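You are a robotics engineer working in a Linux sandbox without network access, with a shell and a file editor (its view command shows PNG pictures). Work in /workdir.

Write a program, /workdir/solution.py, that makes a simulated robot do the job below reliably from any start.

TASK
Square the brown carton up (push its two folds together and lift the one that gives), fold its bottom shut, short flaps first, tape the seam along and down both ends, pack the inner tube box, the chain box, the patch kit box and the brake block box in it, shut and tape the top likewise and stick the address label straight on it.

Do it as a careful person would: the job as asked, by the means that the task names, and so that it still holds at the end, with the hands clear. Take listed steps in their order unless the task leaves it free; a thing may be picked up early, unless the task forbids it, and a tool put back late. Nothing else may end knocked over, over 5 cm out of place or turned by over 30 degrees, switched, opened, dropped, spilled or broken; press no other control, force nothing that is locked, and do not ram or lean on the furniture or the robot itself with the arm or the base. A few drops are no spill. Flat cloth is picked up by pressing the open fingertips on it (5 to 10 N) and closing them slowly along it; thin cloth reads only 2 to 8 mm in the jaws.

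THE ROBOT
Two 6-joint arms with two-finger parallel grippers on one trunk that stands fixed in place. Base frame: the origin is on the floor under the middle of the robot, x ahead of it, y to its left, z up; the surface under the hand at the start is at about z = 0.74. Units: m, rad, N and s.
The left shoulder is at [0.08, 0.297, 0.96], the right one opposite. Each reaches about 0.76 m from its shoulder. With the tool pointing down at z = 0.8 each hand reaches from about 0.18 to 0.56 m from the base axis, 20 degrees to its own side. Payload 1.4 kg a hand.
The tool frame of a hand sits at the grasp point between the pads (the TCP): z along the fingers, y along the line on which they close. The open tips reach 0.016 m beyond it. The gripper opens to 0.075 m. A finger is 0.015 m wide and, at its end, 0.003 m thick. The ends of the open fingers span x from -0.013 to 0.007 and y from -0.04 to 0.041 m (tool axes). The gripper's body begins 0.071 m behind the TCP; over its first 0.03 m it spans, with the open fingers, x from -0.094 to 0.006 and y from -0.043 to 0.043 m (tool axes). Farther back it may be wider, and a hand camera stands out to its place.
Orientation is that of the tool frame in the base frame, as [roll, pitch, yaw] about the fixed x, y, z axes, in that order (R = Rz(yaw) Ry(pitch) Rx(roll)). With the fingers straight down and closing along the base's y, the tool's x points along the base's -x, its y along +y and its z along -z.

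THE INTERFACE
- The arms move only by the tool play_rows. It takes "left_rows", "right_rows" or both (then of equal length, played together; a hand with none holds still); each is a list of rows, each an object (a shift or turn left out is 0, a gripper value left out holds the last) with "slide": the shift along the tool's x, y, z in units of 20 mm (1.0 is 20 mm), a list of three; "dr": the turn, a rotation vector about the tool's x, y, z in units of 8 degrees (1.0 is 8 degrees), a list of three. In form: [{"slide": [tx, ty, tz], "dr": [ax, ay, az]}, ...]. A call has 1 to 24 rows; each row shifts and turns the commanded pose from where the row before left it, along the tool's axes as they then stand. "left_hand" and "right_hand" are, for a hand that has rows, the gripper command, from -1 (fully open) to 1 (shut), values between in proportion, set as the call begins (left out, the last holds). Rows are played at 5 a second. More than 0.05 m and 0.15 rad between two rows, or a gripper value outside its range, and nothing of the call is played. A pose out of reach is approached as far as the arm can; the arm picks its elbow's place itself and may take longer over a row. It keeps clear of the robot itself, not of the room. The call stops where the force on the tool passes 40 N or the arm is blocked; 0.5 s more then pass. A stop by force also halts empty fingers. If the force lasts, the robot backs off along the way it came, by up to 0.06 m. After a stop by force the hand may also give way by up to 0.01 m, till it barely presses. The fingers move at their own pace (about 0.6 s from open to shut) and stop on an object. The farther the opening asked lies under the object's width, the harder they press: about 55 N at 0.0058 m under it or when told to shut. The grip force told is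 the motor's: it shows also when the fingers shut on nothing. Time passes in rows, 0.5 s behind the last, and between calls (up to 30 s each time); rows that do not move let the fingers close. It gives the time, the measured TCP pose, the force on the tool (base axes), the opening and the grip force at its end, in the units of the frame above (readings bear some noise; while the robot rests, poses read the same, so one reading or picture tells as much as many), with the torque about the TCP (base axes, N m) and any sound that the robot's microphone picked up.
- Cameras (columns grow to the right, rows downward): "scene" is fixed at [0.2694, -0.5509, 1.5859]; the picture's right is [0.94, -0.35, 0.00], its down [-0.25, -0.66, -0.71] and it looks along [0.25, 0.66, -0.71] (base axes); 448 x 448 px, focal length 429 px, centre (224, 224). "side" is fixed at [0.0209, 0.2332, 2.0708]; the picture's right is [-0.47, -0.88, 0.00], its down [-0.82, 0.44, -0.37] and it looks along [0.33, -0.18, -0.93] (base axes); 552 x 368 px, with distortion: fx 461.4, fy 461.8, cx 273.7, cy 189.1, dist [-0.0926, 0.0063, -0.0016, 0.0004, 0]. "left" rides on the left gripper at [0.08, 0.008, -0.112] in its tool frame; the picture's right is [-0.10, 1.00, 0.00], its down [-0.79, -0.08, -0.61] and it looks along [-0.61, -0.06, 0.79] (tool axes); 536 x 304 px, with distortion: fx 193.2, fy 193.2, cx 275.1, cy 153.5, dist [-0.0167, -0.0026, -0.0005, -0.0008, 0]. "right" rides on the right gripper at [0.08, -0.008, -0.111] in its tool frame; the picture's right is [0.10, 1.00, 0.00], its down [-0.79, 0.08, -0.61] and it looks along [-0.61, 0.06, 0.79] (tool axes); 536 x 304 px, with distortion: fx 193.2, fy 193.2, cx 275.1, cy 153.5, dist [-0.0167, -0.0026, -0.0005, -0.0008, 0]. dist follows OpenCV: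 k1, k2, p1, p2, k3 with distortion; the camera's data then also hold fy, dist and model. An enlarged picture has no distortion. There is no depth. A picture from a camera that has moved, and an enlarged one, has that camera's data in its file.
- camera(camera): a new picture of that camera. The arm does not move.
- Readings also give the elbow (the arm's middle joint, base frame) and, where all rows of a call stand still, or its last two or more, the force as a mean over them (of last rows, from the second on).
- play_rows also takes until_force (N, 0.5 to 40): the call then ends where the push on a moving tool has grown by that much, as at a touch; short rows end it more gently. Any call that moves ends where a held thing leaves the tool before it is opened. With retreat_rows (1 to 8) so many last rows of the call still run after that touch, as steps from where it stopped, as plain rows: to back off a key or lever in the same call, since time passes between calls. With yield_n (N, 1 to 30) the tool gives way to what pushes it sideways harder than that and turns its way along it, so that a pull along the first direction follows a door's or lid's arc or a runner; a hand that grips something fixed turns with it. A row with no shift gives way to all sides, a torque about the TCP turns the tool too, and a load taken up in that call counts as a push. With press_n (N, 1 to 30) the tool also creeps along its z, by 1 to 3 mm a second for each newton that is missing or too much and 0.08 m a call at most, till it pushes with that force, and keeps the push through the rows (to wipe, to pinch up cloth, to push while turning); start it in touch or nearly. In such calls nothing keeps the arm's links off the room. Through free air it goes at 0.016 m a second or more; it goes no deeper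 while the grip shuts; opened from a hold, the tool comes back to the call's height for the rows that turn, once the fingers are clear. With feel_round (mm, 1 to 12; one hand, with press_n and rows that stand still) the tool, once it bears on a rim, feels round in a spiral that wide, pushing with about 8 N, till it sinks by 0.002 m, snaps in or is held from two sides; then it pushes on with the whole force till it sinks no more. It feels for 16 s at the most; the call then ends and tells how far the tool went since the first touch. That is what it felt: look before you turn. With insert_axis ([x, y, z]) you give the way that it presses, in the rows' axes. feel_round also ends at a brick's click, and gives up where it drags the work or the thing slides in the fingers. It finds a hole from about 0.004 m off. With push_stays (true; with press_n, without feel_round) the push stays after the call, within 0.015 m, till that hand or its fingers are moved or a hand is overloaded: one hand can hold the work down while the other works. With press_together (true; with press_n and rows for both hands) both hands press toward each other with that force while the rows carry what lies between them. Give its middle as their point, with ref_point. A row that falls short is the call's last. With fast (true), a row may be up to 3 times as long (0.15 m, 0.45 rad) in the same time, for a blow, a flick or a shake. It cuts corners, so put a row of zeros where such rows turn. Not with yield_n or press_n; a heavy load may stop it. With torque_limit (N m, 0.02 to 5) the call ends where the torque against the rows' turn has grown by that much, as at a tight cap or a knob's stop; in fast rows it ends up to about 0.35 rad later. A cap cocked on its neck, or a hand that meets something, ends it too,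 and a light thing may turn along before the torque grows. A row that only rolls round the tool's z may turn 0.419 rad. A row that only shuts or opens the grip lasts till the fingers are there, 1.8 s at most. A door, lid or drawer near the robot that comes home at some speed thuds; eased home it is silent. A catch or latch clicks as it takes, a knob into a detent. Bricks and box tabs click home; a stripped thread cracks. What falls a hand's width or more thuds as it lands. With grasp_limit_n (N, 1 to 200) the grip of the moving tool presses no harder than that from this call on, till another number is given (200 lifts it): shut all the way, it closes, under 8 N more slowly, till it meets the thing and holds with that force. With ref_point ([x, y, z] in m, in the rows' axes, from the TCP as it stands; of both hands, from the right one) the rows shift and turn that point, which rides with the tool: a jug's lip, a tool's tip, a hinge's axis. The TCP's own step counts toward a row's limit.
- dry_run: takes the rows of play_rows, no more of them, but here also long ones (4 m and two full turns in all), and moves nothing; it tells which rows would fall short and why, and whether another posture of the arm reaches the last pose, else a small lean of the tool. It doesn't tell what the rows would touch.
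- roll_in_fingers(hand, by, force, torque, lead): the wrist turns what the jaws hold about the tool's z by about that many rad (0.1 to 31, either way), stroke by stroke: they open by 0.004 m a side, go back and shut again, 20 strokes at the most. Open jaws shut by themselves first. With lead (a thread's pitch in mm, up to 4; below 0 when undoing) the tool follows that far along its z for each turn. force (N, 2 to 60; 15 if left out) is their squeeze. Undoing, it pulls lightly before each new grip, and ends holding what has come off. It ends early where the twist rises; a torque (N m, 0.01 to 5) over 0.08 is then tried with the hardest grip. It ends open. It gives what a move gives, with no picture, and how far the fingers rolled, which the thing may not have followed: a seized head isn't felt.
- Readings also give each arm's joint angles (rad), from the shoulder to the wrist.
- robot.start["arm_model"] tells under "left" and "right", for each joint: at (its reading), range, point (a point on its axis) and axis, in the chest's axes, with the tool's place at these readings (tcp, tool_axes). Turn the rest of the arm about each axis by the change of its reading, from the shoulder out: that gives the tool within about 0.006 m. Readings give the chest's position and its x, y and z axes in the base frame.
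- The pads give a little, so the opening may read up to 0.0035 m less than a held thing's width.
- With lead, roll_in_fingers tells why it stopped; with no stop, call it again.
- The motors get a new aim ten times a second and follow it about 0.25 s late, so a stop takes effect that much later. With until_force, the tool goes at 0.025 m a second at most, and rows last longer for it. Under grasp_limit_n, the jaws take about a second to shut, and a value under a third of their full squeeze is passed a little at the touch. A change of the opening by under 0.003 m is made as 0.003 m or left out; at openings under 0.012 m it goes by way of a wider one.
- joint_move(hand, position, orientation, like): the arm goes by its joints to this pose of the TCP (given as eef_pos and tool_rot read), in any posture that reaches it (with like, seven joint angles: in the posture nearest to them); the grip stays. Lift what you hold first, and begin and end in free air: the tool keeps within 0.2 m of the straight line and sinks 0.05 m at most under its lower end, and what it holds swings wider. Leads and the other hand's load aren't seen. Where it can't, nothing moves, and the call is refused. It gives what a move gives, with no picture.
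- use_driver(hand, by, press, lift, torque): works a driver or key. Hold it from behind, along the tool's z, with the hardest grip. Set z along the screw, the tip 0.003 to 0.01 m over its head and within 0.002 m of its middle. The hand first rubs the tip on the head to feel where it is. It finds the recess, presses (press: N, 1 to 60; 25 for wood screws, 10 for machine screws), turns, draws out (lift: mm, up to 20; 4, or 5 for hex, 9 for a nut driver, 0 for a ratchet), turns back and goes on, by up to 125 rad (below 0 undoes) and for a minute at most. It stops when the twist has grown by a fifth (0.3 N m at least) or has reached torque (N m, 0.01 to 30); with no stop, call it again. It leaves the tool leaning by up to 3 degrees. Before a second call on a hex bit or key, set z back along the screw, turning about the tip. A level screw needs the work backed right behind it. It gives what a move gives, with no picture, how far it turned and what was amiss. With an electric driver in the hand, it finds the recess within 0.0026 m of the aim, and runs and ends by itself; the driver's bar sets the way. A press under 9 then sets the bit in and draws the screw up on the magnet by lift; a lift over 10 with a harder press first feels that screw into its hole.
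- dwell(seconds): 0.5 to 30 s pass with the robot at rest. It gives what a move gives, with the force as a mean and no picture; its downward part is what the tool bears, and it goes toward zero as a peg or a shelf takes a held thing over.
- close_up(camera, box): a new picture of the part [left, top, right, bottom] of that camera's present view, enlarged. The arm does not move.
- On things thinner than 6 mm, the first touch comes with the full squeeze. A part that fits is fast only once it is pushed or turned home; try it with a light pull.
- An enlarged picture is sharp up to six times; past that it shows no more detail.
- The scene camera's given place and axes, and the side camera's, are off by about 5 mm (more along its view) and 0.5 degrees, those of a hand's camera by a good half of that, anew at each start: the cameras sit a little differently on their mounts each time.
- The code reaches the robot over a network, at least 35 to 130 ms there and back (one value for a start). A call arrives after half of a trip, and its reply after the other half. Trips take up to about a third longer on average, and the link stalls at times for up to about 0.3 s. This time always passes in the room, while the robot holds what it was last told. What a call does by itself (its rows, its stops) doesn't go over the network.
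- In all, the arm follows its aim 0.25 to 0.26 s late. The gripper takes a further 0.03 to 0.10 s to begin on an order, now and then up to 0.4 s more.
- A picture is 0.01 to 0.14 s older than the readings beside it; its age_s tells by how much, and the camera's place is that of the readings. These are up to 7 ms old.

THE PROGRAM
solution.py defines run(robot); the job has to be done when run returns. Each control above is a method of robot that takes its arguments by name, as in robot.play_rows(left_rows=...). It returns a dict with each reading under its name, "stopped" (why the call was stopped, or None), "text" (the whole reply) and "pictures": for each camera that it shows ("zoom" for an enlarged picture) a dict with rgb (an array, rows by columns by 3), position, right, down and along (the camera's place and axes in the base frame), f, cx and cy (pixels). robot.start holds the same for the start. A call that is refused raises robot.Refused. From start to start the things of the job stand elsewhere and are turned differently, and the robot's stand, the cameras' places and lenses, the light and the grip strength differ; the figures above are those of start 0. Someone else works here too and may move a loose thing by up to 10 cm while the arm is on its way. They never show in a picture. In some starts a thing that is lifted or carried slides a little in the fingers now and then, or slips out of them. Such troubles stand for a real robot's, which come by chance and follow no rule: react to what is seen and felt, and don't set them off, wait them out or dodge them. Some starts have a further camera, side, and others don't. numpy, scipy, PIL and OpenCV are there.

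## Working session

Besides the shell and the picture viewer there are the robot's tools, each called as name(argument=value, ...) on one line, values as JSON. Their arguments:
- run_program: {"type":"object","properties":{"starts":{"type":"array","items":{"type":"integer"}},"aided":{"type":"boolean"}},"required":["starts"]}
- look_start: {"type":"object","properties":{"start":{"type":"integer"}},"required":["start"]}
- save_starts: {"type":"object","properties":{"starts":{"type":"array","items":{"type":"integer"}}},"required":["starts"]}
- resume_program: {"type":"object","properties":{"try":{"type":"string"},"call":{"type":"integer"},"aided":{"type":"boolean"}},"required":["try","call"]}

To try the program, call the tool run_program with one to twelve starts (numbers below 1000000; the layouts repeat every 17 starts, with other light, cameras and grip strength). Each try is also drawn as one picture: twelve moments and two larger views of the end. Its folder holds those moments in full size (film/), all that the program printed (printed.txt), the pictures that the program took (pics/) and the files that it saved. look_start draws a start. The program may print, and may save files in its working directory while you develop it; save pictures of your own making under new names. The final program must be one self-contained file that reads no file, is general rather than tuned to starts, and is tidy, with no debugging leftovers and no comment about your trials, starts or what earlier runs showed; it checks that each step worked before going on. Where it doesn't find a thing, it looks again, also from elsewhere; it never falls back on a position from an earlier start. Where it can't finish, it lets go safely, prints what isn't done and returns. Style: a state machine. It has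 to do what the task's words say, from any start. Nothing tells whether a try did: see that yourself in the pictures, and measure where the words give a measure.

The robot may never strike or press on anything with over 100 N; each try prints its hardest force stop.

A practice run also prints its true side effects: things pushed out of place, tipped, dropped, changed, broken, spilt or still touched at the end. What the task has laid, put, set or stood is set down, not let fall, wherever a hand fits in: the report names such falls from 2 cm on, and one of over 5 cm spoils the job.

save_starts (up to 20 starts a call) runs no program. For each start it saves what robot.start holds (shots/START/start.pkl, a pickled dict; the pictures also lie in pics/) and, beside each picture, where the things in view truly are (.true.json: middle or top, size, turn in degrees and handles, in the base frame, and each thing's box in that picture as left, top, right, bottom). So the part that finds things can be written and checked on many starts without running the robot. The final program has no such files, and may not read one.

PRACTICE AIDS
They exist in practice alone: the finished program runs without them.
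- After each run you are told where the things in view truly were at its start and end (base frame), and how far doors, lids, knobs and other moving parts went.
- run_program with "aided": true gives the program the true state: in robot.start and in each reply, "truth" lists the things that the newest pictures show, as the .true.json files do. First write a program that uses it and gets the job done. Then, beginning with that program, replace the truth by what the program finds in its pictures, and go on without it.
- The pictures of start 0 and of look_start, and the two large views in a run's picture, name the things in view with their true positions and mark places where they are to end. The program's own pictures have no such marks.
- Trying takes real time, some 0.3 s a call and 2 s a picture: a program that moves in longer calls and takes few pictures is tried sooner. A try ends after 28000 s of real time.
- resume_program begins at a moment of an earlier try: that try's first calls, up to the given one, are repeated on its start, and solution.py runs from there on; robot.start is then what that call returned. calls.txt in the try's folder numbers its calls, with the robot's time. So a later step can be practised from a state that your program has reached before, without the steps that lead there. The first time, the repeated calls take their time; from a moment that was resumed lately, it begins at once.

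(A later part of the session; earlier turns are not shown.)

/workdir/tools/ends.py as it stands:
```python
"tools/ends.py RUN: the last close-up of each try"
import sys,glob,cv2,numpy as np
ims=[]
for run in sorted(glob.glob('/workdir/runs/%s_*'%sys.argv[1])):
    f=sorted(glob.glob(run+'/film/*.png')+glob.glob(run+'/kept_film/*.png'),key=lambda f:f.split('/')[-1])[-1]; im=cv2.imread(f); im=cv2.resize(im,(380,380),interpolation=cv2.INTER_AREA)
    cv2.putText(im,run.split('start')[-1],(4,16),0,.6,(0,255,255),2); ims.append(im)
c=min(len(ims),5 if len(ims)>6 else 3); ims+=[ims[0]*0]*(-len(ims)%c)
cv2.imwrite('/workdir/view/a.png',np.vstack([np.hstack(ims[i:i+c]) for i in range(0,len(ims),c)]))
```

run_program(starts=[196,197,198,201,202,203,205,207,209,216], aided=false)

```text
start 196: the program ran to its end; ended at 1886 s after 1120 calls; force stops 0; side effects: none; picture: runs/147_start196/film.png
truly, at the start (base frame, m): brown carton middle [0.471, -0.118, 0.742], turned -71.0 degrees; inner tube box middle [0.377, 0.124, 0.761], turned 0.0 degrees; brown carton inside top [0.429, -0.133, 0.823], turned -71.0 degrees; chain box middle [0.375, 0.279, 0.755], turned 84.0 degrees; patch kit box middle [0.514, 0.211, 0.752], turned -20.0 degrees; brake block box middle [0.479, 0.097, 0.755], turned -176.0 degrees; address label middle [0.632, 0.19, 0.815], turned -67.0 degrees; brown carton left bottom flap middle [0.379, -0.118, 0.748], turned to 0.0 degrees (shut 90.0, open 0.0); brown carton front bottom flap middle [0.385, -0.148, 0.742], turned to 0.0 degrees (shut 90.0, open 0.0); brown carton left wall middle [0.461, -0.09, 0.748], turned to 2.0 degrees (shut 90.0, open 0.0); brown carton back bottom flap middle [0.437, -0.299, 0.751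], turned to 0.0 degrees (shut 90.0, open 0.0); brown carton left top flap middle [0.544, -0.061, 0.748], turned to 0.0 degrees (shut 90.0, open 0.0); brown carton right bottom flap middle [0.45, -0.326, 0.745], turned to -0.0 degrees (shut 90.0, open 0.0); label feeder middle [0.656, 0.2, 0.777], turned -67.0 degrees; brown carton back wall middle [0.523, -0.269, 0.751], turned to 178.0 degrees (shut 90.0, open 0.0); brown carton front top flap middle [0.557, -0.089, 0.742], turned to 0.0 degrees (shut 90.0, open 0.0)
truly, at the end (base frame, m): brown carton middle [0.482, -0.09, 0.792], turned -94.0 degrees; inner tube box middle [0.395, -0.138, 0.768], turned -94.0 degrees; brown carton inside top [0.4, -0.085, 0.748], turned -94.0 degrees; chain box middle [0.407, -0.025, 0.762], turned 85.0 degrees; patch kit box middle [0.397, -0.153, 0.801], turned -93.0 degrees; brake block box middle [0.405, -0.029, 0.792], turned -95.0 degrees; address label middle [0.356, -0.102, 0.846], turned 178.0 degrees; brown carton right top flap middle [0.394, -0.158, 0.839], turned to 90.0 degrees (shut 90.0, open 0.0); brown carton back top flap middle [0.359, -0.087, 0.843], turned to 90.3 degrees (shut 90.0, open 0.0); brown carton right wall middle [0.393, -0.199, 0.792], turned to 88.0 degrees (shut 90.0, open 0.0); brown carton front top flap middle [0.441, -0.087, 0.843], turned to 90.2 degrees (shut 90.0, open 0.0)
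truly, parts that move: brown carton left bottom flap turns from 90 (shut) to 0 (open) degrees: 0 at the start, -2.8 to 119.1 on the way, 89.7 at the end; brown carton front bottom flap turns from 90 (shut) to 0 (open) degrees: 0 at the start, -1.5 to 90.3 on the way, 90 at the end; brown carton left wall turns from 90 (shut) to 0 (open) degrees: 2 at the start, 2 to 135 on the way, 88 at the end; brown carton back bottom flap turns from 90 (shut) to 0 (open) degrees: 0 at the start, -3.7 to 90.3 on the way, 90 at the end; brown carton left top flap turns from 90 (shut) to 0 (open) degrees: 0 at the start, -2 to 111.9 on the way, 90 at the end; brown carton right bottom flap turns from 90 (shut) to 0 (open) degrees: -0 at the start, -3.3 to 116.1 on the way, 89.7 at the end; brown carton back wall turns from 90 (shut) to 0 (open) degrees: 178 at the start, 45 to 178 on the way, 92 at the end; brown carton front top flap turns from 90 (shut) to 0 (open) degrees: 0 at the start, 0 to 90.3 on the way, 90.2 at the end
fold_long_flaps: no posture serves to bend a flap
fold_long_flaps: no posture serves to bend a flap
Done.

start 197: the program ran to its end; ended at 1510 s after 963 calls; force stops 0; side effects: none; picture: runs/147_start197/film.png
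truly, at the start (base frame, m): brown carton middle [0.288, -0.08, 0.742], turned -76.0 degrees; inner tube box middle [0.262, 0.168, 0.761], turned -89.0 degrees; brown carton inside top [0.245, -0.091, 0.823], turned -76.0 degrees; chain box middle [0.236, 0.305, 0.755], turned -55.0 degrees; patch kit box middle [0.407, 0.226, 0.752], turned 143.0 degrees; brake block box middle [0.432, 0.349, 0.755], turned 50.0 degrees; address label middle [0.521, 0.244, 0.815], turned -90.0 degrees; brown carton left wall middle [0.281, -0.051, 0.748], turned to 2.0 degrees (shut 90.0, open 0.0); brown carton left bottom flap middle [0.196, -0.072, 0.748], turned to 0.0 degrees (shut 90.0, open 0.0); brown carton left top flap middle [0.366, -0.029, 0.748], turned to 0.0 degrees (shut 90.0, open 0.0); brown carton front bottom flap middle [0.2, -0.102, 0.742], turned to 0.0 degrees (shut 90.0, open 0.0); brown carton front top flap middle [0.377, -0.057, 0.742], turned to 0.0 degrees (shut 90.0, open 0.0); brown carton back wall middle [0.328, -0.235, 0.751], turned to 178.0 degrees (shut 90.0, open 0.0); brown carton back bottom flap middle [0.24, -0.257, 0.751], turned to 0.0 degrees (shut 90.0, open 0.0); brown carton back top flap middle [0.417, -0.212, 0.751], turned to 0.0 degrees (shut 90.0, open 0.0); label feeder middle [0.547, 0.244, 0.777], turned -90.0 degrees
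truly, at the end (base frame, m): brown carton middle [0.475, -0.092, 0.792], turned -91.0 degrees; inner tube box middle [0.392, -0.145, 0.768], turned -91.0 degrees; chain box middle [0.395, -0.041, 0.762], turned 88.0 degrees; patch kit box middle [0.39, -0.153, 0.801], turned 89.0 degrees; brake block box middle [0.391, -0.035, 0.792], turned -92.0 degrees; address label middle [0.348, -0.098, 0.846], turned 179.0 degrees; brown carton right top flap middle [0.391, -0.163, 0.839], turned to 90.0 degrees (shut 90.0, open 0.0); brown carton back top flap middle [0.352, -0.093, 0.843], turned to 90.2 degrees (shut 90.0, open 0.0); brown carton right wall middle [0.391, -0.203, 0.792], turned to 88.5 degrees (shut 90.0, open 0.0); brown carton front top flap middle [0.434, -0.091, 0.843], turned to 90.2 degrees (shut 90.0, open 0.0)
truly, parts that move: brown carton left wall turns from 90 (shut) to 0 (open) degrees: 2 at the start, 2 to 135 on the way, 88.5 at the end; brown carton left bottom flap turns from 90 (shut) to 0 (open) degrees: 0 at the start, 0 to 111.9 on the way, 89.7 at the end; brown carton left top flap turns from 90 (shut) to 0 (open) degrees: 0 at the start, -0.3 to 110.6 on the way, 90 at the end; brown carton front bottom flap turns from 90 (shut) to 0 (open) degrees: 0 at the start, -0.4 to 90.3 on the way, 90 at the end; brown carton front top flap turns from 90 (shut) to 0 (open) degrees: 0 at the start, -0.2 to 90.3 on the way, 90.2 at the end; brown carton back wall turns from 90 (shut) to 0 (open) degrees: 178 at the start, 45 to 178 on the way, 91.5 at the end; brown carton back bottom flap turns from 90 (shut) to 0 (open) degrees: 0 at the start, 0 to 90.3 on the way, 90 at the end; brown carton back top flap turns from 90 (shut) to 0 (open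) degrees: 0 at the start, -2.1 to 90.3 on the way, 90.2 at the end
Done.

start 198: the program ran to its end; ended at 1505 s after 974 calls; force stops 0; side effects: none; picture: runs/147_start198/film.png
truly, at the start (base frame, m): brown carton middle [0.45, -0.09, 0.742], turned -90.0 degrees; inner tube box middle [0.476, 0.132, 0.761], turned 29.0 degrees; brown carton inside top [0.405, -0.09, 0.823], turned -90.0 degrees; chain box middle [0.33, 0.24, 0.755], turned -128.0 degrees; patch kit box middle [0.626, -0.011, 0.752], turned 76.0 degrees; brake block box middle [0.511, 0.27, 0.755], turned 147.0 degrees; address label middle [0.625, 0.14, 0.815], turned -90.0 degrees; brown carton front bottom flap middle [0.359, -0.09, 0.742], turned to 0.0 degrees (shut 90.0, open 0.0); brown carton left bottom flap middle [0.363, -0.06, 0.748], turned to 0.0 degrees (shut 90.0, open 0.0); brown carton back bottom flap middle [0.359, -0.25, 0.751], turned to 0.0 degrees (shut 90.0, open 0.0); brown carton left wall middle [0.45, -0.06, 0.748], turned to 2.0 degrees (shut 90.0, open 0.0); brown carton back wall middle [0.45, -0.25, 0.751], turned to 178.0 degrees (shut 90.0, open 0.0); brown carton left top flap middle [0.537, -0.06, 0.748], turned to 0.0 degrees (shut 90.0, open 0.0); brown carton front top flap middle [0.541, -0.09, 0.742], turned to 0.0 degrees (shut 90.0, open 0.0); brown carton back top flap middle [0.541, -0.25, 0.751], turned to 0.0 degrees (shut 90.0, open 0.0); label feeder middle [0.651, 0.14, 0.777], turned -90.0 degrees
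truly, at the end (base frame, m): brown carton middle [0.48, -0.09, 0.792], turned -90.0 degrees; inner tube box middle [0.399, -0.145, 0.768], turned -89.0 degrees; brown carton inside top [0.398, -0.089, 0.748], turned -90.0 degrees; chain box middle [0.399, -0.03, 0.762], turned -91.0 degrees; patch kit box middle [0.397, -0.149, 0.801], turned -90.0 degrees; brake block box middle [0.398, -0.035, 0.792], turned 90.0 degrees; address label middle [0.358, -0.098, 0.845], turned -179.0 degrees; brown carton right top flap middle [0.397, -0.162, 0.839], turned to 90.0 degrees (shut 90.0, open 0.0); brown carton back top flap middle [0.357, -0.093, 0.843], turned to 90.2 degrees (shut 90.0, open 0.0); brown carton right wall middle [0.397, -0.203, 0.792], turned to 88.6 degrees (shut 90.0, open 0.0); brown carton front top flap middle [0.439, -0.089, 0.843], turned to 90.2 degrees (shut 90.0, open 0.0)
truly, parts that move: brown carton front bottom flap turns from 90 (shut) to 0 (open) degrees: 0 at the start, 0 to 90.3 on the way, 90 at the end; brown carton left bottom flap turns from 90 (shut) to 0 (open) degrees: 0 at the start, -1.3 to 109.8 on the way, 89.7 at the end; brown carton back bottom flap turns from 90 (shut) to 0 (open) degrees: 0 at the start, -1.3 to 90.3 on the way, 90 at the end; brown carton left wall turns from 90 (shut) to 0 (open) degrees: 2 at the start, 2 to 135 on the way, 88.6 at the end; brown carton back wall turns from 90 (shut) to 0 (open) degrees: 178 at the start, 45 to 178 on the way, 91.4 at the end; brown carton left top flap turns from 90 (shut) to 0 (open) degrees: 0 at the start, 0 to 106.4 on the way, 89.9 at the end; brown carton front top flap turns from 90 (shut) to 0 (open) degrees: 0 at the start, -0.7 to 90.3 on the way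, 90.2 at the end; brown carton back top flap turns from 90 (shut) to 0 (open) degrees: 0 at the start, 0 to 90.3 on the way, 90.2 at the end
Done.

start 201: the program ran to its end; ended at 1527 s after 1013 calls; force stops 0; side effects: none; picture: runs/147_start201/film.png
truly, at the start (base frame, m): brown carton middle [0.4, -0.04, 0.742], turned -90.0 degrees; inner tube box middle [0.32, 0.155, 0.761], turned 2.0 degrees; brown carton inside top [0.355, -0.04, 0.823], turned -90.0 degrees; chain box middle [0.298, 0.248, 0.755], turned 59.0 degrees; patch kit box middle [0.45, 0.15, 0.752], turned -93.0 degrees; brake block box middle [0.423, 0.265, 0.755], turned -76.0 degrees; address label middle [0.575, 0.19, 0.815], turned -90.0 degrees; brown carton left bottom flap middle [0.313, -0.01, 0.748], turned to 0.0 degrees (shut 90.0, open 0.0); brown carton front bottom flap middle [0.309, -0.04, 0.742], turned to 0.0 degrees (shut 90.0, open 0.0); brown carton left wall middle [0.4, -0.01, 0.748], turned to 2.0 degrees (shut 90.0, open 0.0); brown carton back bottom flap middle [0.309, -0.2, 0.751], turned to 0.0 degrees (shut 90.0, open 0.0); brown carton right bottom flap middle [0.313, -0.23, 0.745], turned to -0.0 degrees (shut 90.0, open 0.0); label feeder middle [0.601, 0.19, 0.777], turned -90.0 degrees; brown carton back wall middle [0.4, -0.2, 0.751], turned to 178.0 degrees (shut 90.0, open 0.0); brown carton left top flap middle [0.487, -0.01, 0.748], turned to 0.0 degrees (shut 90.0, open 0.0); brown carton front top flap middle [0.491, -0.04, 0.742], turned to 0.0 degrees (shut 90.0, open 0.0)
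truly, at the end (base frame, m): brown carton middle [0.478, -0.088, 0.792], turned -89.0 degrees; inner tube box middle [0.394, -0.141, 0.768], turned 91.0 degrees; brown carton inside top [0.396, -0.089, 0.748], turned -89.0 degrees; chain box middle [0.397, -0.033, 0.762], turned 90.0 degrees; patch kit box middle [0.396, -0.145, 0.801], turned 91.0 degrees; brake block box middle [0.396, -0.035, 0.792], turned 90.0 degrees; address label middle [0.36, -0.098, 0.846], turned -177.0 degrees; brown carton right top flap middle [0.397, -0.161, 0.839], turned to 90.0 degrees (shut 90.0, open 0.0); brown carton back top flap middle [0.355, -0.091, 0.843], turned to 90.2 degrees (shut 90.0, open 0.0); brown carton right wall middle [0.398, -0.202, 0.792], turned to 89.2 degrees (shut 90.0, open 0.0); brown carton front top flap middle [0.438, -0.088, 0.843], turned to 90.2 degrees (shut 90.0, open 0.0)
truly, parts that move: brown carton left bottom flap turns from 90 (shut) to 0 (open) degrees: 0 at the start, 0 to 121.5 on the way, 89.7 at the end; brown carton front bottom flap turns from 90 (shut) to 0 (open) degrees: 0 at the start, -2 to 90.3 on the way, 90 at the end; brown carton left wall turns from 90 (shut) to 0 (open) degrees: 2 at the start, 2 to 135 on the way, 89.2 at the end; brown carton back bottom flap turns from 90 (shut) to 0 (open) degrees: 0 at the start, 0 to 90.3 on the way, 90 at the end; brown carton right bottom flap turns from 90 (shut) to 0 (open) degrees: -0 at the start, -2.1 to 117.5 on the way, 89.7 at the end; brown carton back wall turns from 90 (shut) to 0 (open) degrees: 178 at the start, 45 to 178 on the way, 90.8 at the end; brown carton left top flap turns from 90 (shut) to 0 (open) degrees: 0 at the start, -3.3 to 109.6 on the way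, 90 at the end; brown carton front top flap turns from 90 (shut) to 0 (open) degrees: 0 at the start, -0.1 to 90.3 on the way, 90.2 at the end
Done.

start 202: the program ran to its end; ended at 1687 s after 1066 calls; force stops 0; side effects: none; picture: runs/147_start202/film.png
truly, at the start (base frame, m): inner tube box middle [0.452, 0.116, 0.761], turned 168.0 degrees; brown carton inside top [0.455, -0.09, 0.823], turned -90.0 degrees; chain box middle [0.586, 0.09, 0.755], turned 106.0 degrees; patch kit box middle [0.56, 0.218, 0.752], turned -93.0 degrees; brake block box middle [0.494, 0.295, 0.755], turned 16.0 degrees; address label middle [0.675, 0.14, 0.815], turned -90.0 degrees; brown carton front bottom flap middle [0.409, -0.09, 0.742], turned to 0.0 degrees (shut 90.0, open 0.0); brown carton left bottom flap middle [0.413, -0.06, 0.748], turned to 0.0 degrees (shut 90.0, open 0.0); brown carton back bottom flap middle [0.409, -0.25, 0.751], turned to 0.0 degrees (shut 90.0, open 0.0); brown carton left wall middle [0.5, -0.06, 0.748], turned to 2.0 degrees (shut 90.0, open 0.0); brown carton right bottom flap middle [0.412, -0.28, 0.745], turned to -0.0 degrees (shut 90.0, open 0.0); brown carton back wall middle [0.5, -0.25, 0.751], turned to 178.0 degrees (shut 90.0, open 0.0); brown carton right wall middle [0.5, -0.28, 0.745], turned to 2.0 degrees (shut 90.0, open 0.0); brown carton left top flap middle [0.587, -0.06, 0.748], turned to 0.0 degrees (shut 90.0, open 0.0); brown carton front top flap middle [0.591, -0.09, 0.742], turned to 0.0 degrees (shut 90.0, open 0.0); brown carton back top flap middle [0.591, -0.25, 0.751], turned to 0.0 degrees (shut 90.0, open 0.0)
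truly, at the end (base frame, m): brown carton middle [0.485, -0.092, 0.792], turned -90.0 degrees; inner tube box middle [0.406, -0.141, 0.768], turned 90.0 degrees; brown carton inside top [0.404, -0.091, 0.748], turned -90.0 degrees; chain box middle [0.406, -0.03, 0.762], turned -90.0 degrees; patch kit box middle [0.4, -0.149, 0.801], turned -90.0 degrees; brake block box middle [0.406, -0.035, 0.792], turned 90.0 degrees; address label middle [0.367, -0.102, 0.845], turned -180.0 degrees; brown carton right top flap middle [0.403, -0.163, 0.839], turned to 90.0 degrees (shut 90.0, open 0.0); brown carton back top flap middle [0.362, -0.092, 0.843], turned to 90.3 degrees (shut 90.0, open 0.0); brown carton right wall middle [0.403, -0.204, 0.792], turned to 89.5 degrees (shut 90.0, open 0.0); brown carton front top flap middle [0.445, -0.091, 0.843], turned to 90.2 degrees (shut 90.0, open 0.0); brown carton back wall middle [0.322, -0.092, 0.792], turned to 90.5 degrees (shut 90.0, open 0.0); door middle [-0.099, 0.472, 0.999], turned to 0.0 degrees (shut 0.0, open 100.0)
truly, parts that move: brown carton front bottom flap turns from 90 (shut) to 0 (open) degrees: 0 at the start, 0 to 90.3 on the way, 90 at the end; brown carton left bottom flap turns from 90 (shut) to 0 (open) degrees: 0 at the start, -6.6 to 114.8 on the way, 89.7 at the end; brown carton back bottom flap turns from 90 (shut) to 0 (open) degrees: 0 at the start, -2.2 to 90.3 on the way, 90 at the end; brown carton left wall turns from 90 (shut) to 0 (open) degrees: 2 at the start, 2 to 135 on the way, 89.5 at the end; brown carton right bottom flap turns from 90 (shut) to 0 (open) degrees: -0 at the start, -2.7 to 113 on the way, 89.7 at the end; brown carton back wall turns from 90 (shut) to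 0 (open) degrees: 178 at the start, 45 to 178 on the way, 90.5 at the end; brown carton right wall turns from 90 (shut) to 0 (open) degrees: 2 at the start, 2 to 135 on the way, 89.5 at the end; brown carton left top flap turns from 90 (shut) to 0 (open) degrees: 0 at the start, -2.5 to 111 on the way, 90 at the end
tape_far_end: a move was cut short: stopped in row 18 (right hand): the held thing left the tool; the commanded pose is now the measured one
Done.

start 203: the program ran to its end; ended at 1520 s after 994 calls; force stops 0; side effects: none; picture: runs/147_start203/film.png
truly, at the start (base frame, m): brown carton middle [0.449, -0.021, 0.742], turned -65.0 degrees; inner tube box middle [0.378, 0.254, 0.761], turned 150.0 degrees; brown carton inside top [0.409, -0.04, 0.823], turned -65.0 degrees; chain box middle [0.381, 0.375, 0.755], turned 108.0 degrees; patch kit box middle [0.529, 0.237, 0.752], turned -152.0 degrees; brake block box middle [0.656, 0.364, 0.755], turned 73.0 degrees; address label middle [0.686, 0.215, 0.815], turned -97.0 degrees; brown carton left bottom flap middle [0.357, -0.031, 0.748], turned to 0.0 degrees (shut 90.0, open 0.0); brown carton front bottom flap middle [0.367, -0.06, 0.742], turned to 0.0 degrees (shut 90.0, open 0.0); brown carton left wall middle [0.436, 0.007, 0.748], turned to 2.0 degrees (shut 90.0, open 0.0); brown carton back bottom flap middle [0.435, -0.204, 0.751], turned to 0.0 degrees (shut 90.0, open 0.0); brown carton left top flap middle [0.515, 0.044, 0.748], turned to 0.0 degrees (shut 90.0, open 0.0); brown carton front top flap middle [0.532, 0.019, 0.742], turned to 0.0 degrees (shut 90.0, open 0.0); brown carton back wall middle [0.517, -0.165, 0.751], turned to 178.0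 degrees (shut 90.0, open 0.0); brown carton back top flap middle [0.6, -0.126, 0.751], turned to 0.0 degrees (shut 90.0, open 0.0)
truly, at the end (base frame, m): brown carton middle [0.484, -0.086, 0.792], turned -90.0 degrees; inner tube box middle [0.403, -0.141, 0.768], turned 92.0 degrees; brown carton inside top [0.402, -0.086, 0.748], turned -90.0 degrees; chain box middle [0.406, -0.026, 0.762], turned -90.0 degrees; patch kit box middle [0.402, -0.148, 0.801], turned 91.0 degrees; brake block box middle [0.405, -0.027, 0.792], turned 91.0 degrees; address label middle [0.366, -0.098, 0.845], turned -179.0 degrees; brown carton right top flap middle [0.402, -0.158, 0.839], turned to 90.0 degrees (shut 90.0, open 0.0); brown carton back top flap middle [0.361, -0.089, 0.843], turned to 90.3 degrees (shut 90.0, open 0.0); brown carton right wall middle [0.403, -0.199, 0.792], turned to 89.2 degrees (shut 90.0, open 0.0); brown carton front top flap middle [0.443, -0.086, 0.843], turned to 90.2 degrees (shut 90.0, open 0.0); brown carton back wall middle [0.32, -0.089, 0.792], turned to 90.8 degrees (shut 90.0, open 0.0)
truly, parts that move: brown carton left bottom flap turns from 90 (shut) to 0 (open) degrees: 0 at the start, -5.3 to 117.6 on the way, 89.7 at the end; brown carton front bottom flap turns from 90 (shut) to 0 (open) degrees: 0 at the start, 0 to 90.3 on the way, 90 at the end; brown carton left wall turns from 90 (shut) to 0 (open) degrees: 2 at the start, 2 to 135 on the way, 89.2 at the end; brown carton back bottom flap turns from 90 (shut) to 0 (open) degrees: 0 at the start, -4.6 to 90.3 on the way, 90 at the end; brown carton left top flap turns from 90 (shut) to 0 (open) degrees: 0 at the start, 0 to 108 on the way, 90 at the end; brown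 carton front top flap turns from 90 (shut) to 0 (open) degrees: 0 at the start, -3.7 to 90.3 on the way, 90.2 at the end; brown carton back wall turns from 90 (shut) to 0 (open) degrees: 178 at the start, 45 to 178 on the way, 90.8 at the end; brown carton back top flap turns from 90 (shut) to 0 (open) degrees: 0 at the start, -0.3 to 90.3 on the way, 90.3 at the end
pack: the chain box is not to be seen
Done.

start 205: the program ran to its end; ended at 1500 s after 988 calls; force stops 0; side effects: none; picture: runs/147_start205/film.png
truly, at the start (base frame, m): brown carton middle [0.352, -0.032, 0.742], turned -91.0 degrees; inner tube box middle [0.38, 0.217, 0.761], turned 26.0 degrees; brown carton inside top [0.307, -0.031, 0.823], turned -91.0 degrees; chain box middle [0.356, 0.404, 0.755], turned 135.0 degrees; patch kit box middle [0.491, 0.152, 0.752], turned -108.0 degrees; brake block box middle [0.466, 0.344, 0.755], turned -97.0 degrees; address label middle [0.599, 0.275, 0.815], turned -95.0 degrees; brown carton left bottom flap middle [0.265, 0.0, 0.748], turned to 0.0 degrees (shut 90.0, open 0.0); brown carton front bottom flap middle [0.26, -0.03, 0.742], turned to 0.0 degrees (shut 90.0, open 0.0); brown carton left wall middle [0.352, -0.002, 0.748], turned to 2.0 degrees (shut 90.0, open 0.0); brown carton back bottom flap middle [0.257, -0.19, 0.751], turned to 0.0 degrees (shut 90.0, open 0.0); brown carton back wall middle [0.348, -0.192, 0.751], turned to 178.0 degrees (shut 90.0, open 0.0); brown carton left top flap middle [0.44, -0.004, 0.748], turned to 0.0 degrees (shut 90.0, open 0.0); brown carton front top flap middle [0.443, -0.034, 0.742], turned to 0.0 degrees (shut 90.0, open 0.0); brown carton back top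 flap middle [0.44, -0.194, 0.751], turned to 0.0 degrees (shut 90.0, open 0.0); label feeder middle [0.625, 0.273, 0.777], turned -95.0 degrees
truly, at the end (base frame, m): brown carton middle [0.476, -0.09, 0.792], turned -91.0 degrees; inner tube box middle [0.395, -0.141, 0.768], turned -91.0 degrees; chain box middle [0.398, -0.031, 0.762], turned -93.0 degrees; patch kit box middle [0.395, -0.147, 0.801], turned 90.0 degrees; brake block box middle [0.396, -0.034, 0.792], turned 88.0 degrees; address label middle [0.348, -0.098, 0.845], turned 179.0 degrees; brown carton right top flap middle [0.392, -0.161, 0.839], turned to 90.0 degrees (shut 90.0, open 0.0); brown carton back top flap middle [0.353, -0.091, 0.843], turned to 90.3 degrees (shut 90.0, open 0.0); brown carton right wall middle [0.392, -0.202, 0.792], turned to 88.6 degrees (shut 90.0, open 0.0); brown carton front top flap middle [0.436, -0.089, 0.843], turned to 90.2 degrees (shut 90.0, open 0.0)
truly, parts that move: brown carton left bottom flap turns from 90 (shut) to 0 (open) degrees: 0 at the start, 0 to 112.3 on the way, 89.7 at the end; brown carton front bottom flap turns from 90 (shut) to 0 (open) degrees: 0 at the start, -2.4 to 90.3 on the way, 90 at the end; brown carton left wall turns from 90 (shut) to 0 (open) degrees: 2 at the start, 2 to 135 on the way, 88.6 at the end; brown carton back bottom flap turns from 90 (shut) to 0 (open) degrees: 0 at the start, -1.5 to 90.3 on the way, 90 at the end; brown carton back wall turns from 90 (shut) to 0 (open) degrees: 178 at the start, 45 to 178 on the way, 91.4 at the end; brown carton left top flap turns from 90 (shut) to 0 (open) degrees: 0 at the start, -2.5 to 105.1 on the way, 90 at the end; brown carton front top flap turns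 from 90 (shut) to 0 (open) degrees: 0 at the start, -0.4 to 90.3 on the way, 90.2 at the end; brown carton back top flap turns from 90 (shut) to 0 (open) degrees: 0 at the start, -0.3 to 90.3 on the way, 90.3 at the end
Done.

start 207: the program ran to its end; ended at 1457 s after 979 calls; force stops 0; side effects: none; picture: runs/147_start207/film.png
truly, at the start (base frame, m): brown carton middle [0.45, -0.09, 0.742], turned -90.0 degrees; inner tube box middle [0.461, 0.283, 0.761], turned -176.0 degrees; brown carton inside top [0.405, -0.09, 0.823], turned -90.0 degrees; chain box middle [0.363, 0.169, 0.755], turned -29.0 degrees; patch kit box middle [0.5, 0.062, 0.752], turned 15.0 degrees; brake block box middle [0.51, 0.15, 0.755], turned -72.0 degrees; address label middle [0.625, 0.14, 0.815], turned -90.0 degrees; brown carton left bottom flap middle [0.363, -0.06, 0.748], turned to 0.0 degrees (shut 90.0, open 0.0); brown carton front bottom flap middle [0.359, -0.09, 0.742], turned to 0.0 degrees (shut 90.0, open 0.0); brown carton left wall middle [0.45, -0.06, 0.748], turned to 2.0 degrees (shut 90.0, open 0.0); brown carton back bottom flap middle [0.359, -0.25, 0.751], turned to 0.0 degrees (shut 90.0, open 0.0); brown carton right bottom flap middle [0.363, -0.28, 0.745], turned to -0.0 degrees (shut 90.0, open 0.0); brown carton back wall middle [0.45, -0.25, 0.751], turned to 178.0 degrees (shut 90.0, open 0.0); brown carton left top flap middle [0.537, -0.06, 0.748], turned to 0.0 degrees (shut 90.0, open 0.0); brown carton front top flap middle [0.541, -0.09, 0.742], turned to 0.0 degrees (shut 90.0, open 0.0); brown carton right wall middle [0.45, -0.28, 0.745], turned to 2.0 degrees (shut 90.0, open 0.0)
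truly, at the end (base frame, m): brown carton middle [0.484, -0.119, 0.792], turned -96.0 degrees; inner tube box middle [0.4, -0.165, 0.768], turned 85.0 degrees; brown carton inside top [0.402, -0.11, 0.748], turned -96.0 degrees; chain box middle [0.412, -0.05, 0.762], turned 84.0 degrees; patch kit box middle [0.398, -0.172, 0.801], turned -96.0 degrees; brake block box middle [0.411, -0.054, 0.792], turned 83.0 degrees; address label middle [0.361, -0.12, 0.846], turned 174.0 degrees; brown carton right top flap middle [0.394, -0.183, 0.839], turned to 89.9 degrees (shut 90.0, open 0.0); brown carton back top flap middle [0.361, -0.109, 0.843], turned to 90.2 degrees (shut 90.0, open 0.0); brown carton right wall middle [0.39, -0.223, 0.792], turned to 88.7 degrees (shut 90.0, open 0.0); brown carton front top flap middle [0.443, -0.115, 0.843], turned to 90.2 degrees (shut 90.0, open 0.0); brown carton back wall middle [0.321, -0.105, 0.792], turned to 91.3 degrees (shut 90.0, open 0.0); brown carton left top flap middle [0.41, -0.041, 0.839], turned to 89.9 degrees (shut 90.0, open 0.0)
truly, parts that move: brown carton left bottom flap turns from 90 (shut) to 0 (open) degrees: 0 at the start, -5.3 to 114.6 on the way, 89.7 at the end; brown carton front bottom flap turns from 90 (shut) to 0 (open) degrees: 0 at the start, -2.6 to 90.3 on the way, 90 at the end; brown carton left wall turns from 90 (shut) to 0 (open) degrees: 2 at the start, 2 to 135 on the way, 88.7 at the end; brown carton back bottom flap turns from 90 (shut) to 0 (open) degrees: 0 at the start, -6 to 90.3 on the way, 90 at the end; brown carton right bottom flap turns from 90 (shut) to 0 (open) degrees: -0 at the start, -7.9 to 113.5 on the way, 89.7 at the end; brown carton back wall turns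 from 90 (shut) to 0 (open) degrees: 178 at the start, 45 to 178 on the way, 91.3 at the end; brown carton left top flap turns from 90 (shut) to 0 (open) degrees: 0 at the start, 0 to 110.1 on the way, 89.9 at the end; brown carton front top flap turns from 90 (shut) to 0 (open) degrees: 0 at the start, -1.4 to 90.3 on the way, 90.2 at the end
Done.

start 209: the program ran to its end; ended at 1477 s after 643 calls; force stops 0; side effects: none; picture: runs/147_start209/film.png
truly, at the start (base frame, m): brown carton middle [0.415, -0.05, 0.742], turned -88.0 degrees; inner tube box middle [0.331, 0.156, 0.761], turned -46.0 degrees; brown carton inside top [0.371, -0.052, 0.823], turned -88.0 degrees; chain box middle [0.323, 0.282, 0.755], turned 25.0 degrees; patch kit box middle [0.446, 0.122, 0.752], turned -42.0 degrees; brake block box middle [0.469, 0.213, 0.755], turned -114.0 degrees; address label middle [0.585, 0.239, 0.815], turned -120.0 degrees; brown carton left bottom flap middle [0.327, -0.024, 0.748], turned to 0.0 degrees (shut 90.0, open 0.0); brown carton front bottom flap middle [0.324, -0.054, 0.742], turned to 0.0 degrees (shut 90.0, open 0.0); brown carton left wall middle [0.414, -0.02, 0.748], turned to 2.0 degrees (shut 90.0, open 0.0); brown carton back bottom flap middle [0.33, -0.214, 0.751], turned to 0.0 degrees (shut 90.0, open 0.0); brown carton back wall middle [0.422, -0.21, 0.751], turned to 178.0 degrees (shut 90.0, open 0.0); brown carton left top flap middle [0.501, -0.017, 0.748], turned to 0.0 degrees (shut 90.0, open 0.0); brown carton front top flap middle [0.507, -0.047, 0.742], turned to 0.0 degrees (shut 90.0, open 0.0); brown carton back top flap middle [0.513, -0.207, 0.751], turned to 0.0 degrees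 (shut 90.0, open 0.0); label feeder middle [0.607, 0.226, 0.777], turned -120.0 degrees
truly, at the end (base frame, m): inner tube box middle [0.331, 0.156, 0.761], turned -46.0 degrees; brown carton inside top [0.371, -0.052, 0.823], turned -88.0 degrees; chain box middle [0.323, 0.282, 0.755], turned 25.0 degrees; patch kit box middle [0.446, 0.122, 0.752], turned -42.0 degrees; brake block box middle [0.469, 0.213, 0.755], turned -114.0 degrees; address label middle [0.585, 0.239, 0.815], turned -120.0 degrees
truly, parts that move: brown carton left bottom flap turns from 90 (shut) to 0 (open) degrees: 0 at the start, 0 to 0 on the way, 0 at the end; brown carton front bottom flap turns from 90 (shut) to 0 (open) degrees: 0 at the start, 0 to 0 on the way, 0 at the end; brown carton left wall turns from 90 (shut) to 0 (open) degrees: 2 at the start, 2 to 2 on the way, 2 at the end; brown carton back bottom flap turns from 90 (shut) to 0 (open) degrees: 0 at the start, 0 to 0 on the way, 0 at the end; brown carton back wall turns from 90 (shut) to 0 (open) degrees: 178 at the start, 178 to 178 on the way, 178 at the end; brown carton left top flap turns from 90 (shut) to 0 (open) degrees: 0 at the start, 0 to 0 on the way, 0 at the end; brown carton front top flap turns from 90 (shut) to 0 (open) degrees: 0 at the start, 0 to 0 on the way, 0 at the end; brown carton back top flap turns from 90 (shut) to 0 (open) degrees: 0 at the start, 0 to 0 on the way, 0 at the end
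lay_gun_ready: the gun is not to be seen
retrieve_gun: the gun is nowhere to be found
retrieve_gun: the gun is nowhere to be found
retrieve_gun: the gun is nowhere to be found
retrieve_gun: the gun is nowhere to be found
Not done: shutting and taping the bottom, shutting and taping the top, packing the inner tube box, packing the chain box, packing the patch kit box, packing the brake block box, sticking the label on

start 216: the program ran to its end; ended at 1582 s after 1019 calls; force stops 0; side effects: none; picture: runs/147_start216/film.png
truly, at the start (base frame, m): brown carton middle [0.414, -0.019, 0.742], turned -79.0 degrees; inner tube box middle [0.356, 0.189, 0.761], turned 35.0 degrees; brown carton inside top [0.37, -0.027, 0.823], turned -79.0 degrees; chain box middle [0.266, 0.328, 0.755], turned -77.0 degrees; patch kit box middle [0.407, 0.366, 0.752], turned 91.0 degrees; brake block box middle [0.556, 0.13, 0.755], turned -95.0 degrees; address label middle [0.507, 0.254, 0.815], turned -69.0 degrees; brown carton left bottom flap middle [0.322, -0.005, 0.748], turned to 0.0 degrees (shut 90.0, open 0.0); brown carton front bottom flap middle [0.324, -0.036, 0.742], turned to 0.0 degrees (shut 90.0, open 0.0); brown carton left wall middle [0.408, 0.011, 0.748], turned to 2.0 degrees (shut 90.0, open 0.0); brown carton back bottom flap middle [0.353, -0.193, 0.751], turned to 0.0 degrees (shut 90.0, open 0.0); brown carton right bottom flap middle [0.362, -0.222, 0.745], turned to -0.0 degrees (shut 90.0, open 0.0); brown carton back wall middle [0.443, -0.176, 0.751], turned to 178.0 degrees (shut 90.0, open 0.0); label feeder middle [0.531, 0.264, 0.777], turned -69.0 degrees; brown carton left top flap middle [0.494, 0.027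, 0.748], turned to 0.0 degrees (shut 90.0, open 0.0); brown carton right wall middle [0.448, -0.206, 0.745], turned to 2.0 degrees (shut 90.0, open 0.0)
truly, at the end (base frame, m): brown carton middle [0.48, -0.095, 0.792], turned -92.0 degrees; inner tube box middle [0.395, -0.147, 0.768], turned -92.0 degrees; chain box middle [0.401, -0.032, 0.762], turned 87.0 degrees; brake block box middle [0.402, -0.034, 0.792], turned 87.0 degrees; address label middle [0.355, -0.1, 0.845], turned 178.0 degrees; brown carton right top flap middle [0.394, -0.165, 0.839], turned to 90.0 degrees (shut 90.0, open 0.0); brown carton back top flap middle [0.357, -0.093, 0.843], turned to 90.3 degrees (shut 90.0, open 0.0); brown carton right wall middle [0.393, -0.205, 0.792], turned to 88.8 degrees (shut 90.0, open 0.0); brown carton front top flap middle [0.439, -0.094, 0.843], turned to 90.2 degrees (shut 90.0, open 0.0)
truly, parts that move: brown carton left bottom flap turns from 90 (shut) to 0 (open) degrees: 0 at the start, 0 to 114.5 on the way, 89.7 at the end; brown carton front bottom flap turns from 90 (shut) to 0 (open) degrees: 0 at the start, -1.5 to 90.3 on the way, 90 at the end; brown carton left wall turns from 90 (shut) to 0 (open) degrees: 2 at the start, 2 to 135 on the way, 88.8 at the end; brown carton back bottom flap turns from 90 (shut) to 0 (open) degrees: 0 at the start, -1.5 to 90.3 on the way, 90 at the end; brown carton right bottom flap turns from 90 (shut) to 0 (open) degrees: -0 at the start, -0 to 110.7 on the way, 89.7 at the end; brown carton back wall turns from 90 (shut) to 0 (open) degrees: 178 at the start, 45 to 178 on the way, 91.2 at the end; brown carton left top flap turns from 90 (shut) to 0 (open) degrees: 0 at the start, 0 to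 109.5 on the way, 90 at the end; brown carton right wall turns from 90 (shut) to 0 (open) degrees: 2 at the start, 2 to 135 on the way, 88.8 at the end
pack: no posture serves to pack the chain box
Done.
```

```bash
cd /workdir && cmp solution.py solution_147.py && echo same; python3 tools/ends.py 147; python3 tools/far.py 147; ls runs/147_start209/pics | grep png | head -40 | tr '\n' ' '; head -60 runs/147_start209/calls.txt | awk '{printf "%s:%s ",$1,$4}'
```

```text
same
000_left.png 000_right.png 000_scene.png 000_side.png 010_left.png 011_zoom.png 015_left.png 018_left.png 022_left.png 028_left.png 029_zoom.png 032_left.png 036_left.png 039_left.png 047_right.png 048_zoom.png 052_right.png 056_right.png 063_right.png 068_right.png 069_zoom.png 073_right.png 076_right.png 080_right.png 085_scene.png 094_right.png 095_zoom.png 098_right.png 105_right.png 110_scene.png 115_left.png 116_zoom.png 119_left.png 126_left.png 134_right.png 135_zoom.png 138_right.png 144_right.png 149_scene.png 152_right.png 1:play_rows 2:joint_move 3:play_rows 4:joint_move 5:play_rows 6:play_rows 7:joint_move 8:camera 9:close_up 10:play_rows 11:joint_move 12:camera 13:play_rows 14:joint_move 15:camera 16:play_rows 17:joint_move 18:camera 19:play_rows 20:play_rows 21:joint_move 22:camera 23:close_up 24:play_rows 25:joint_move 26:camera 27:play_rows 28:joint_move 29:camera 30:play_rows 31:joint_move 32:camera 33:play_rows 34:joint_move 35:play_rows 36:joint_move 37:camera 38:close_up 39:play_rows 40:joint_move 41:camera 42:play_rows 43:joint_move 44:camera 45:play_rows 46:play_rows 47:play_rows 48:joint_move 49:camera 50:play_rows 51:play_rows 52:joint_move 53:camera 54:close_up 55:play_rows 56:joint_move 57:camera 58:play_rows 59:joint_move 60:camera 
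```

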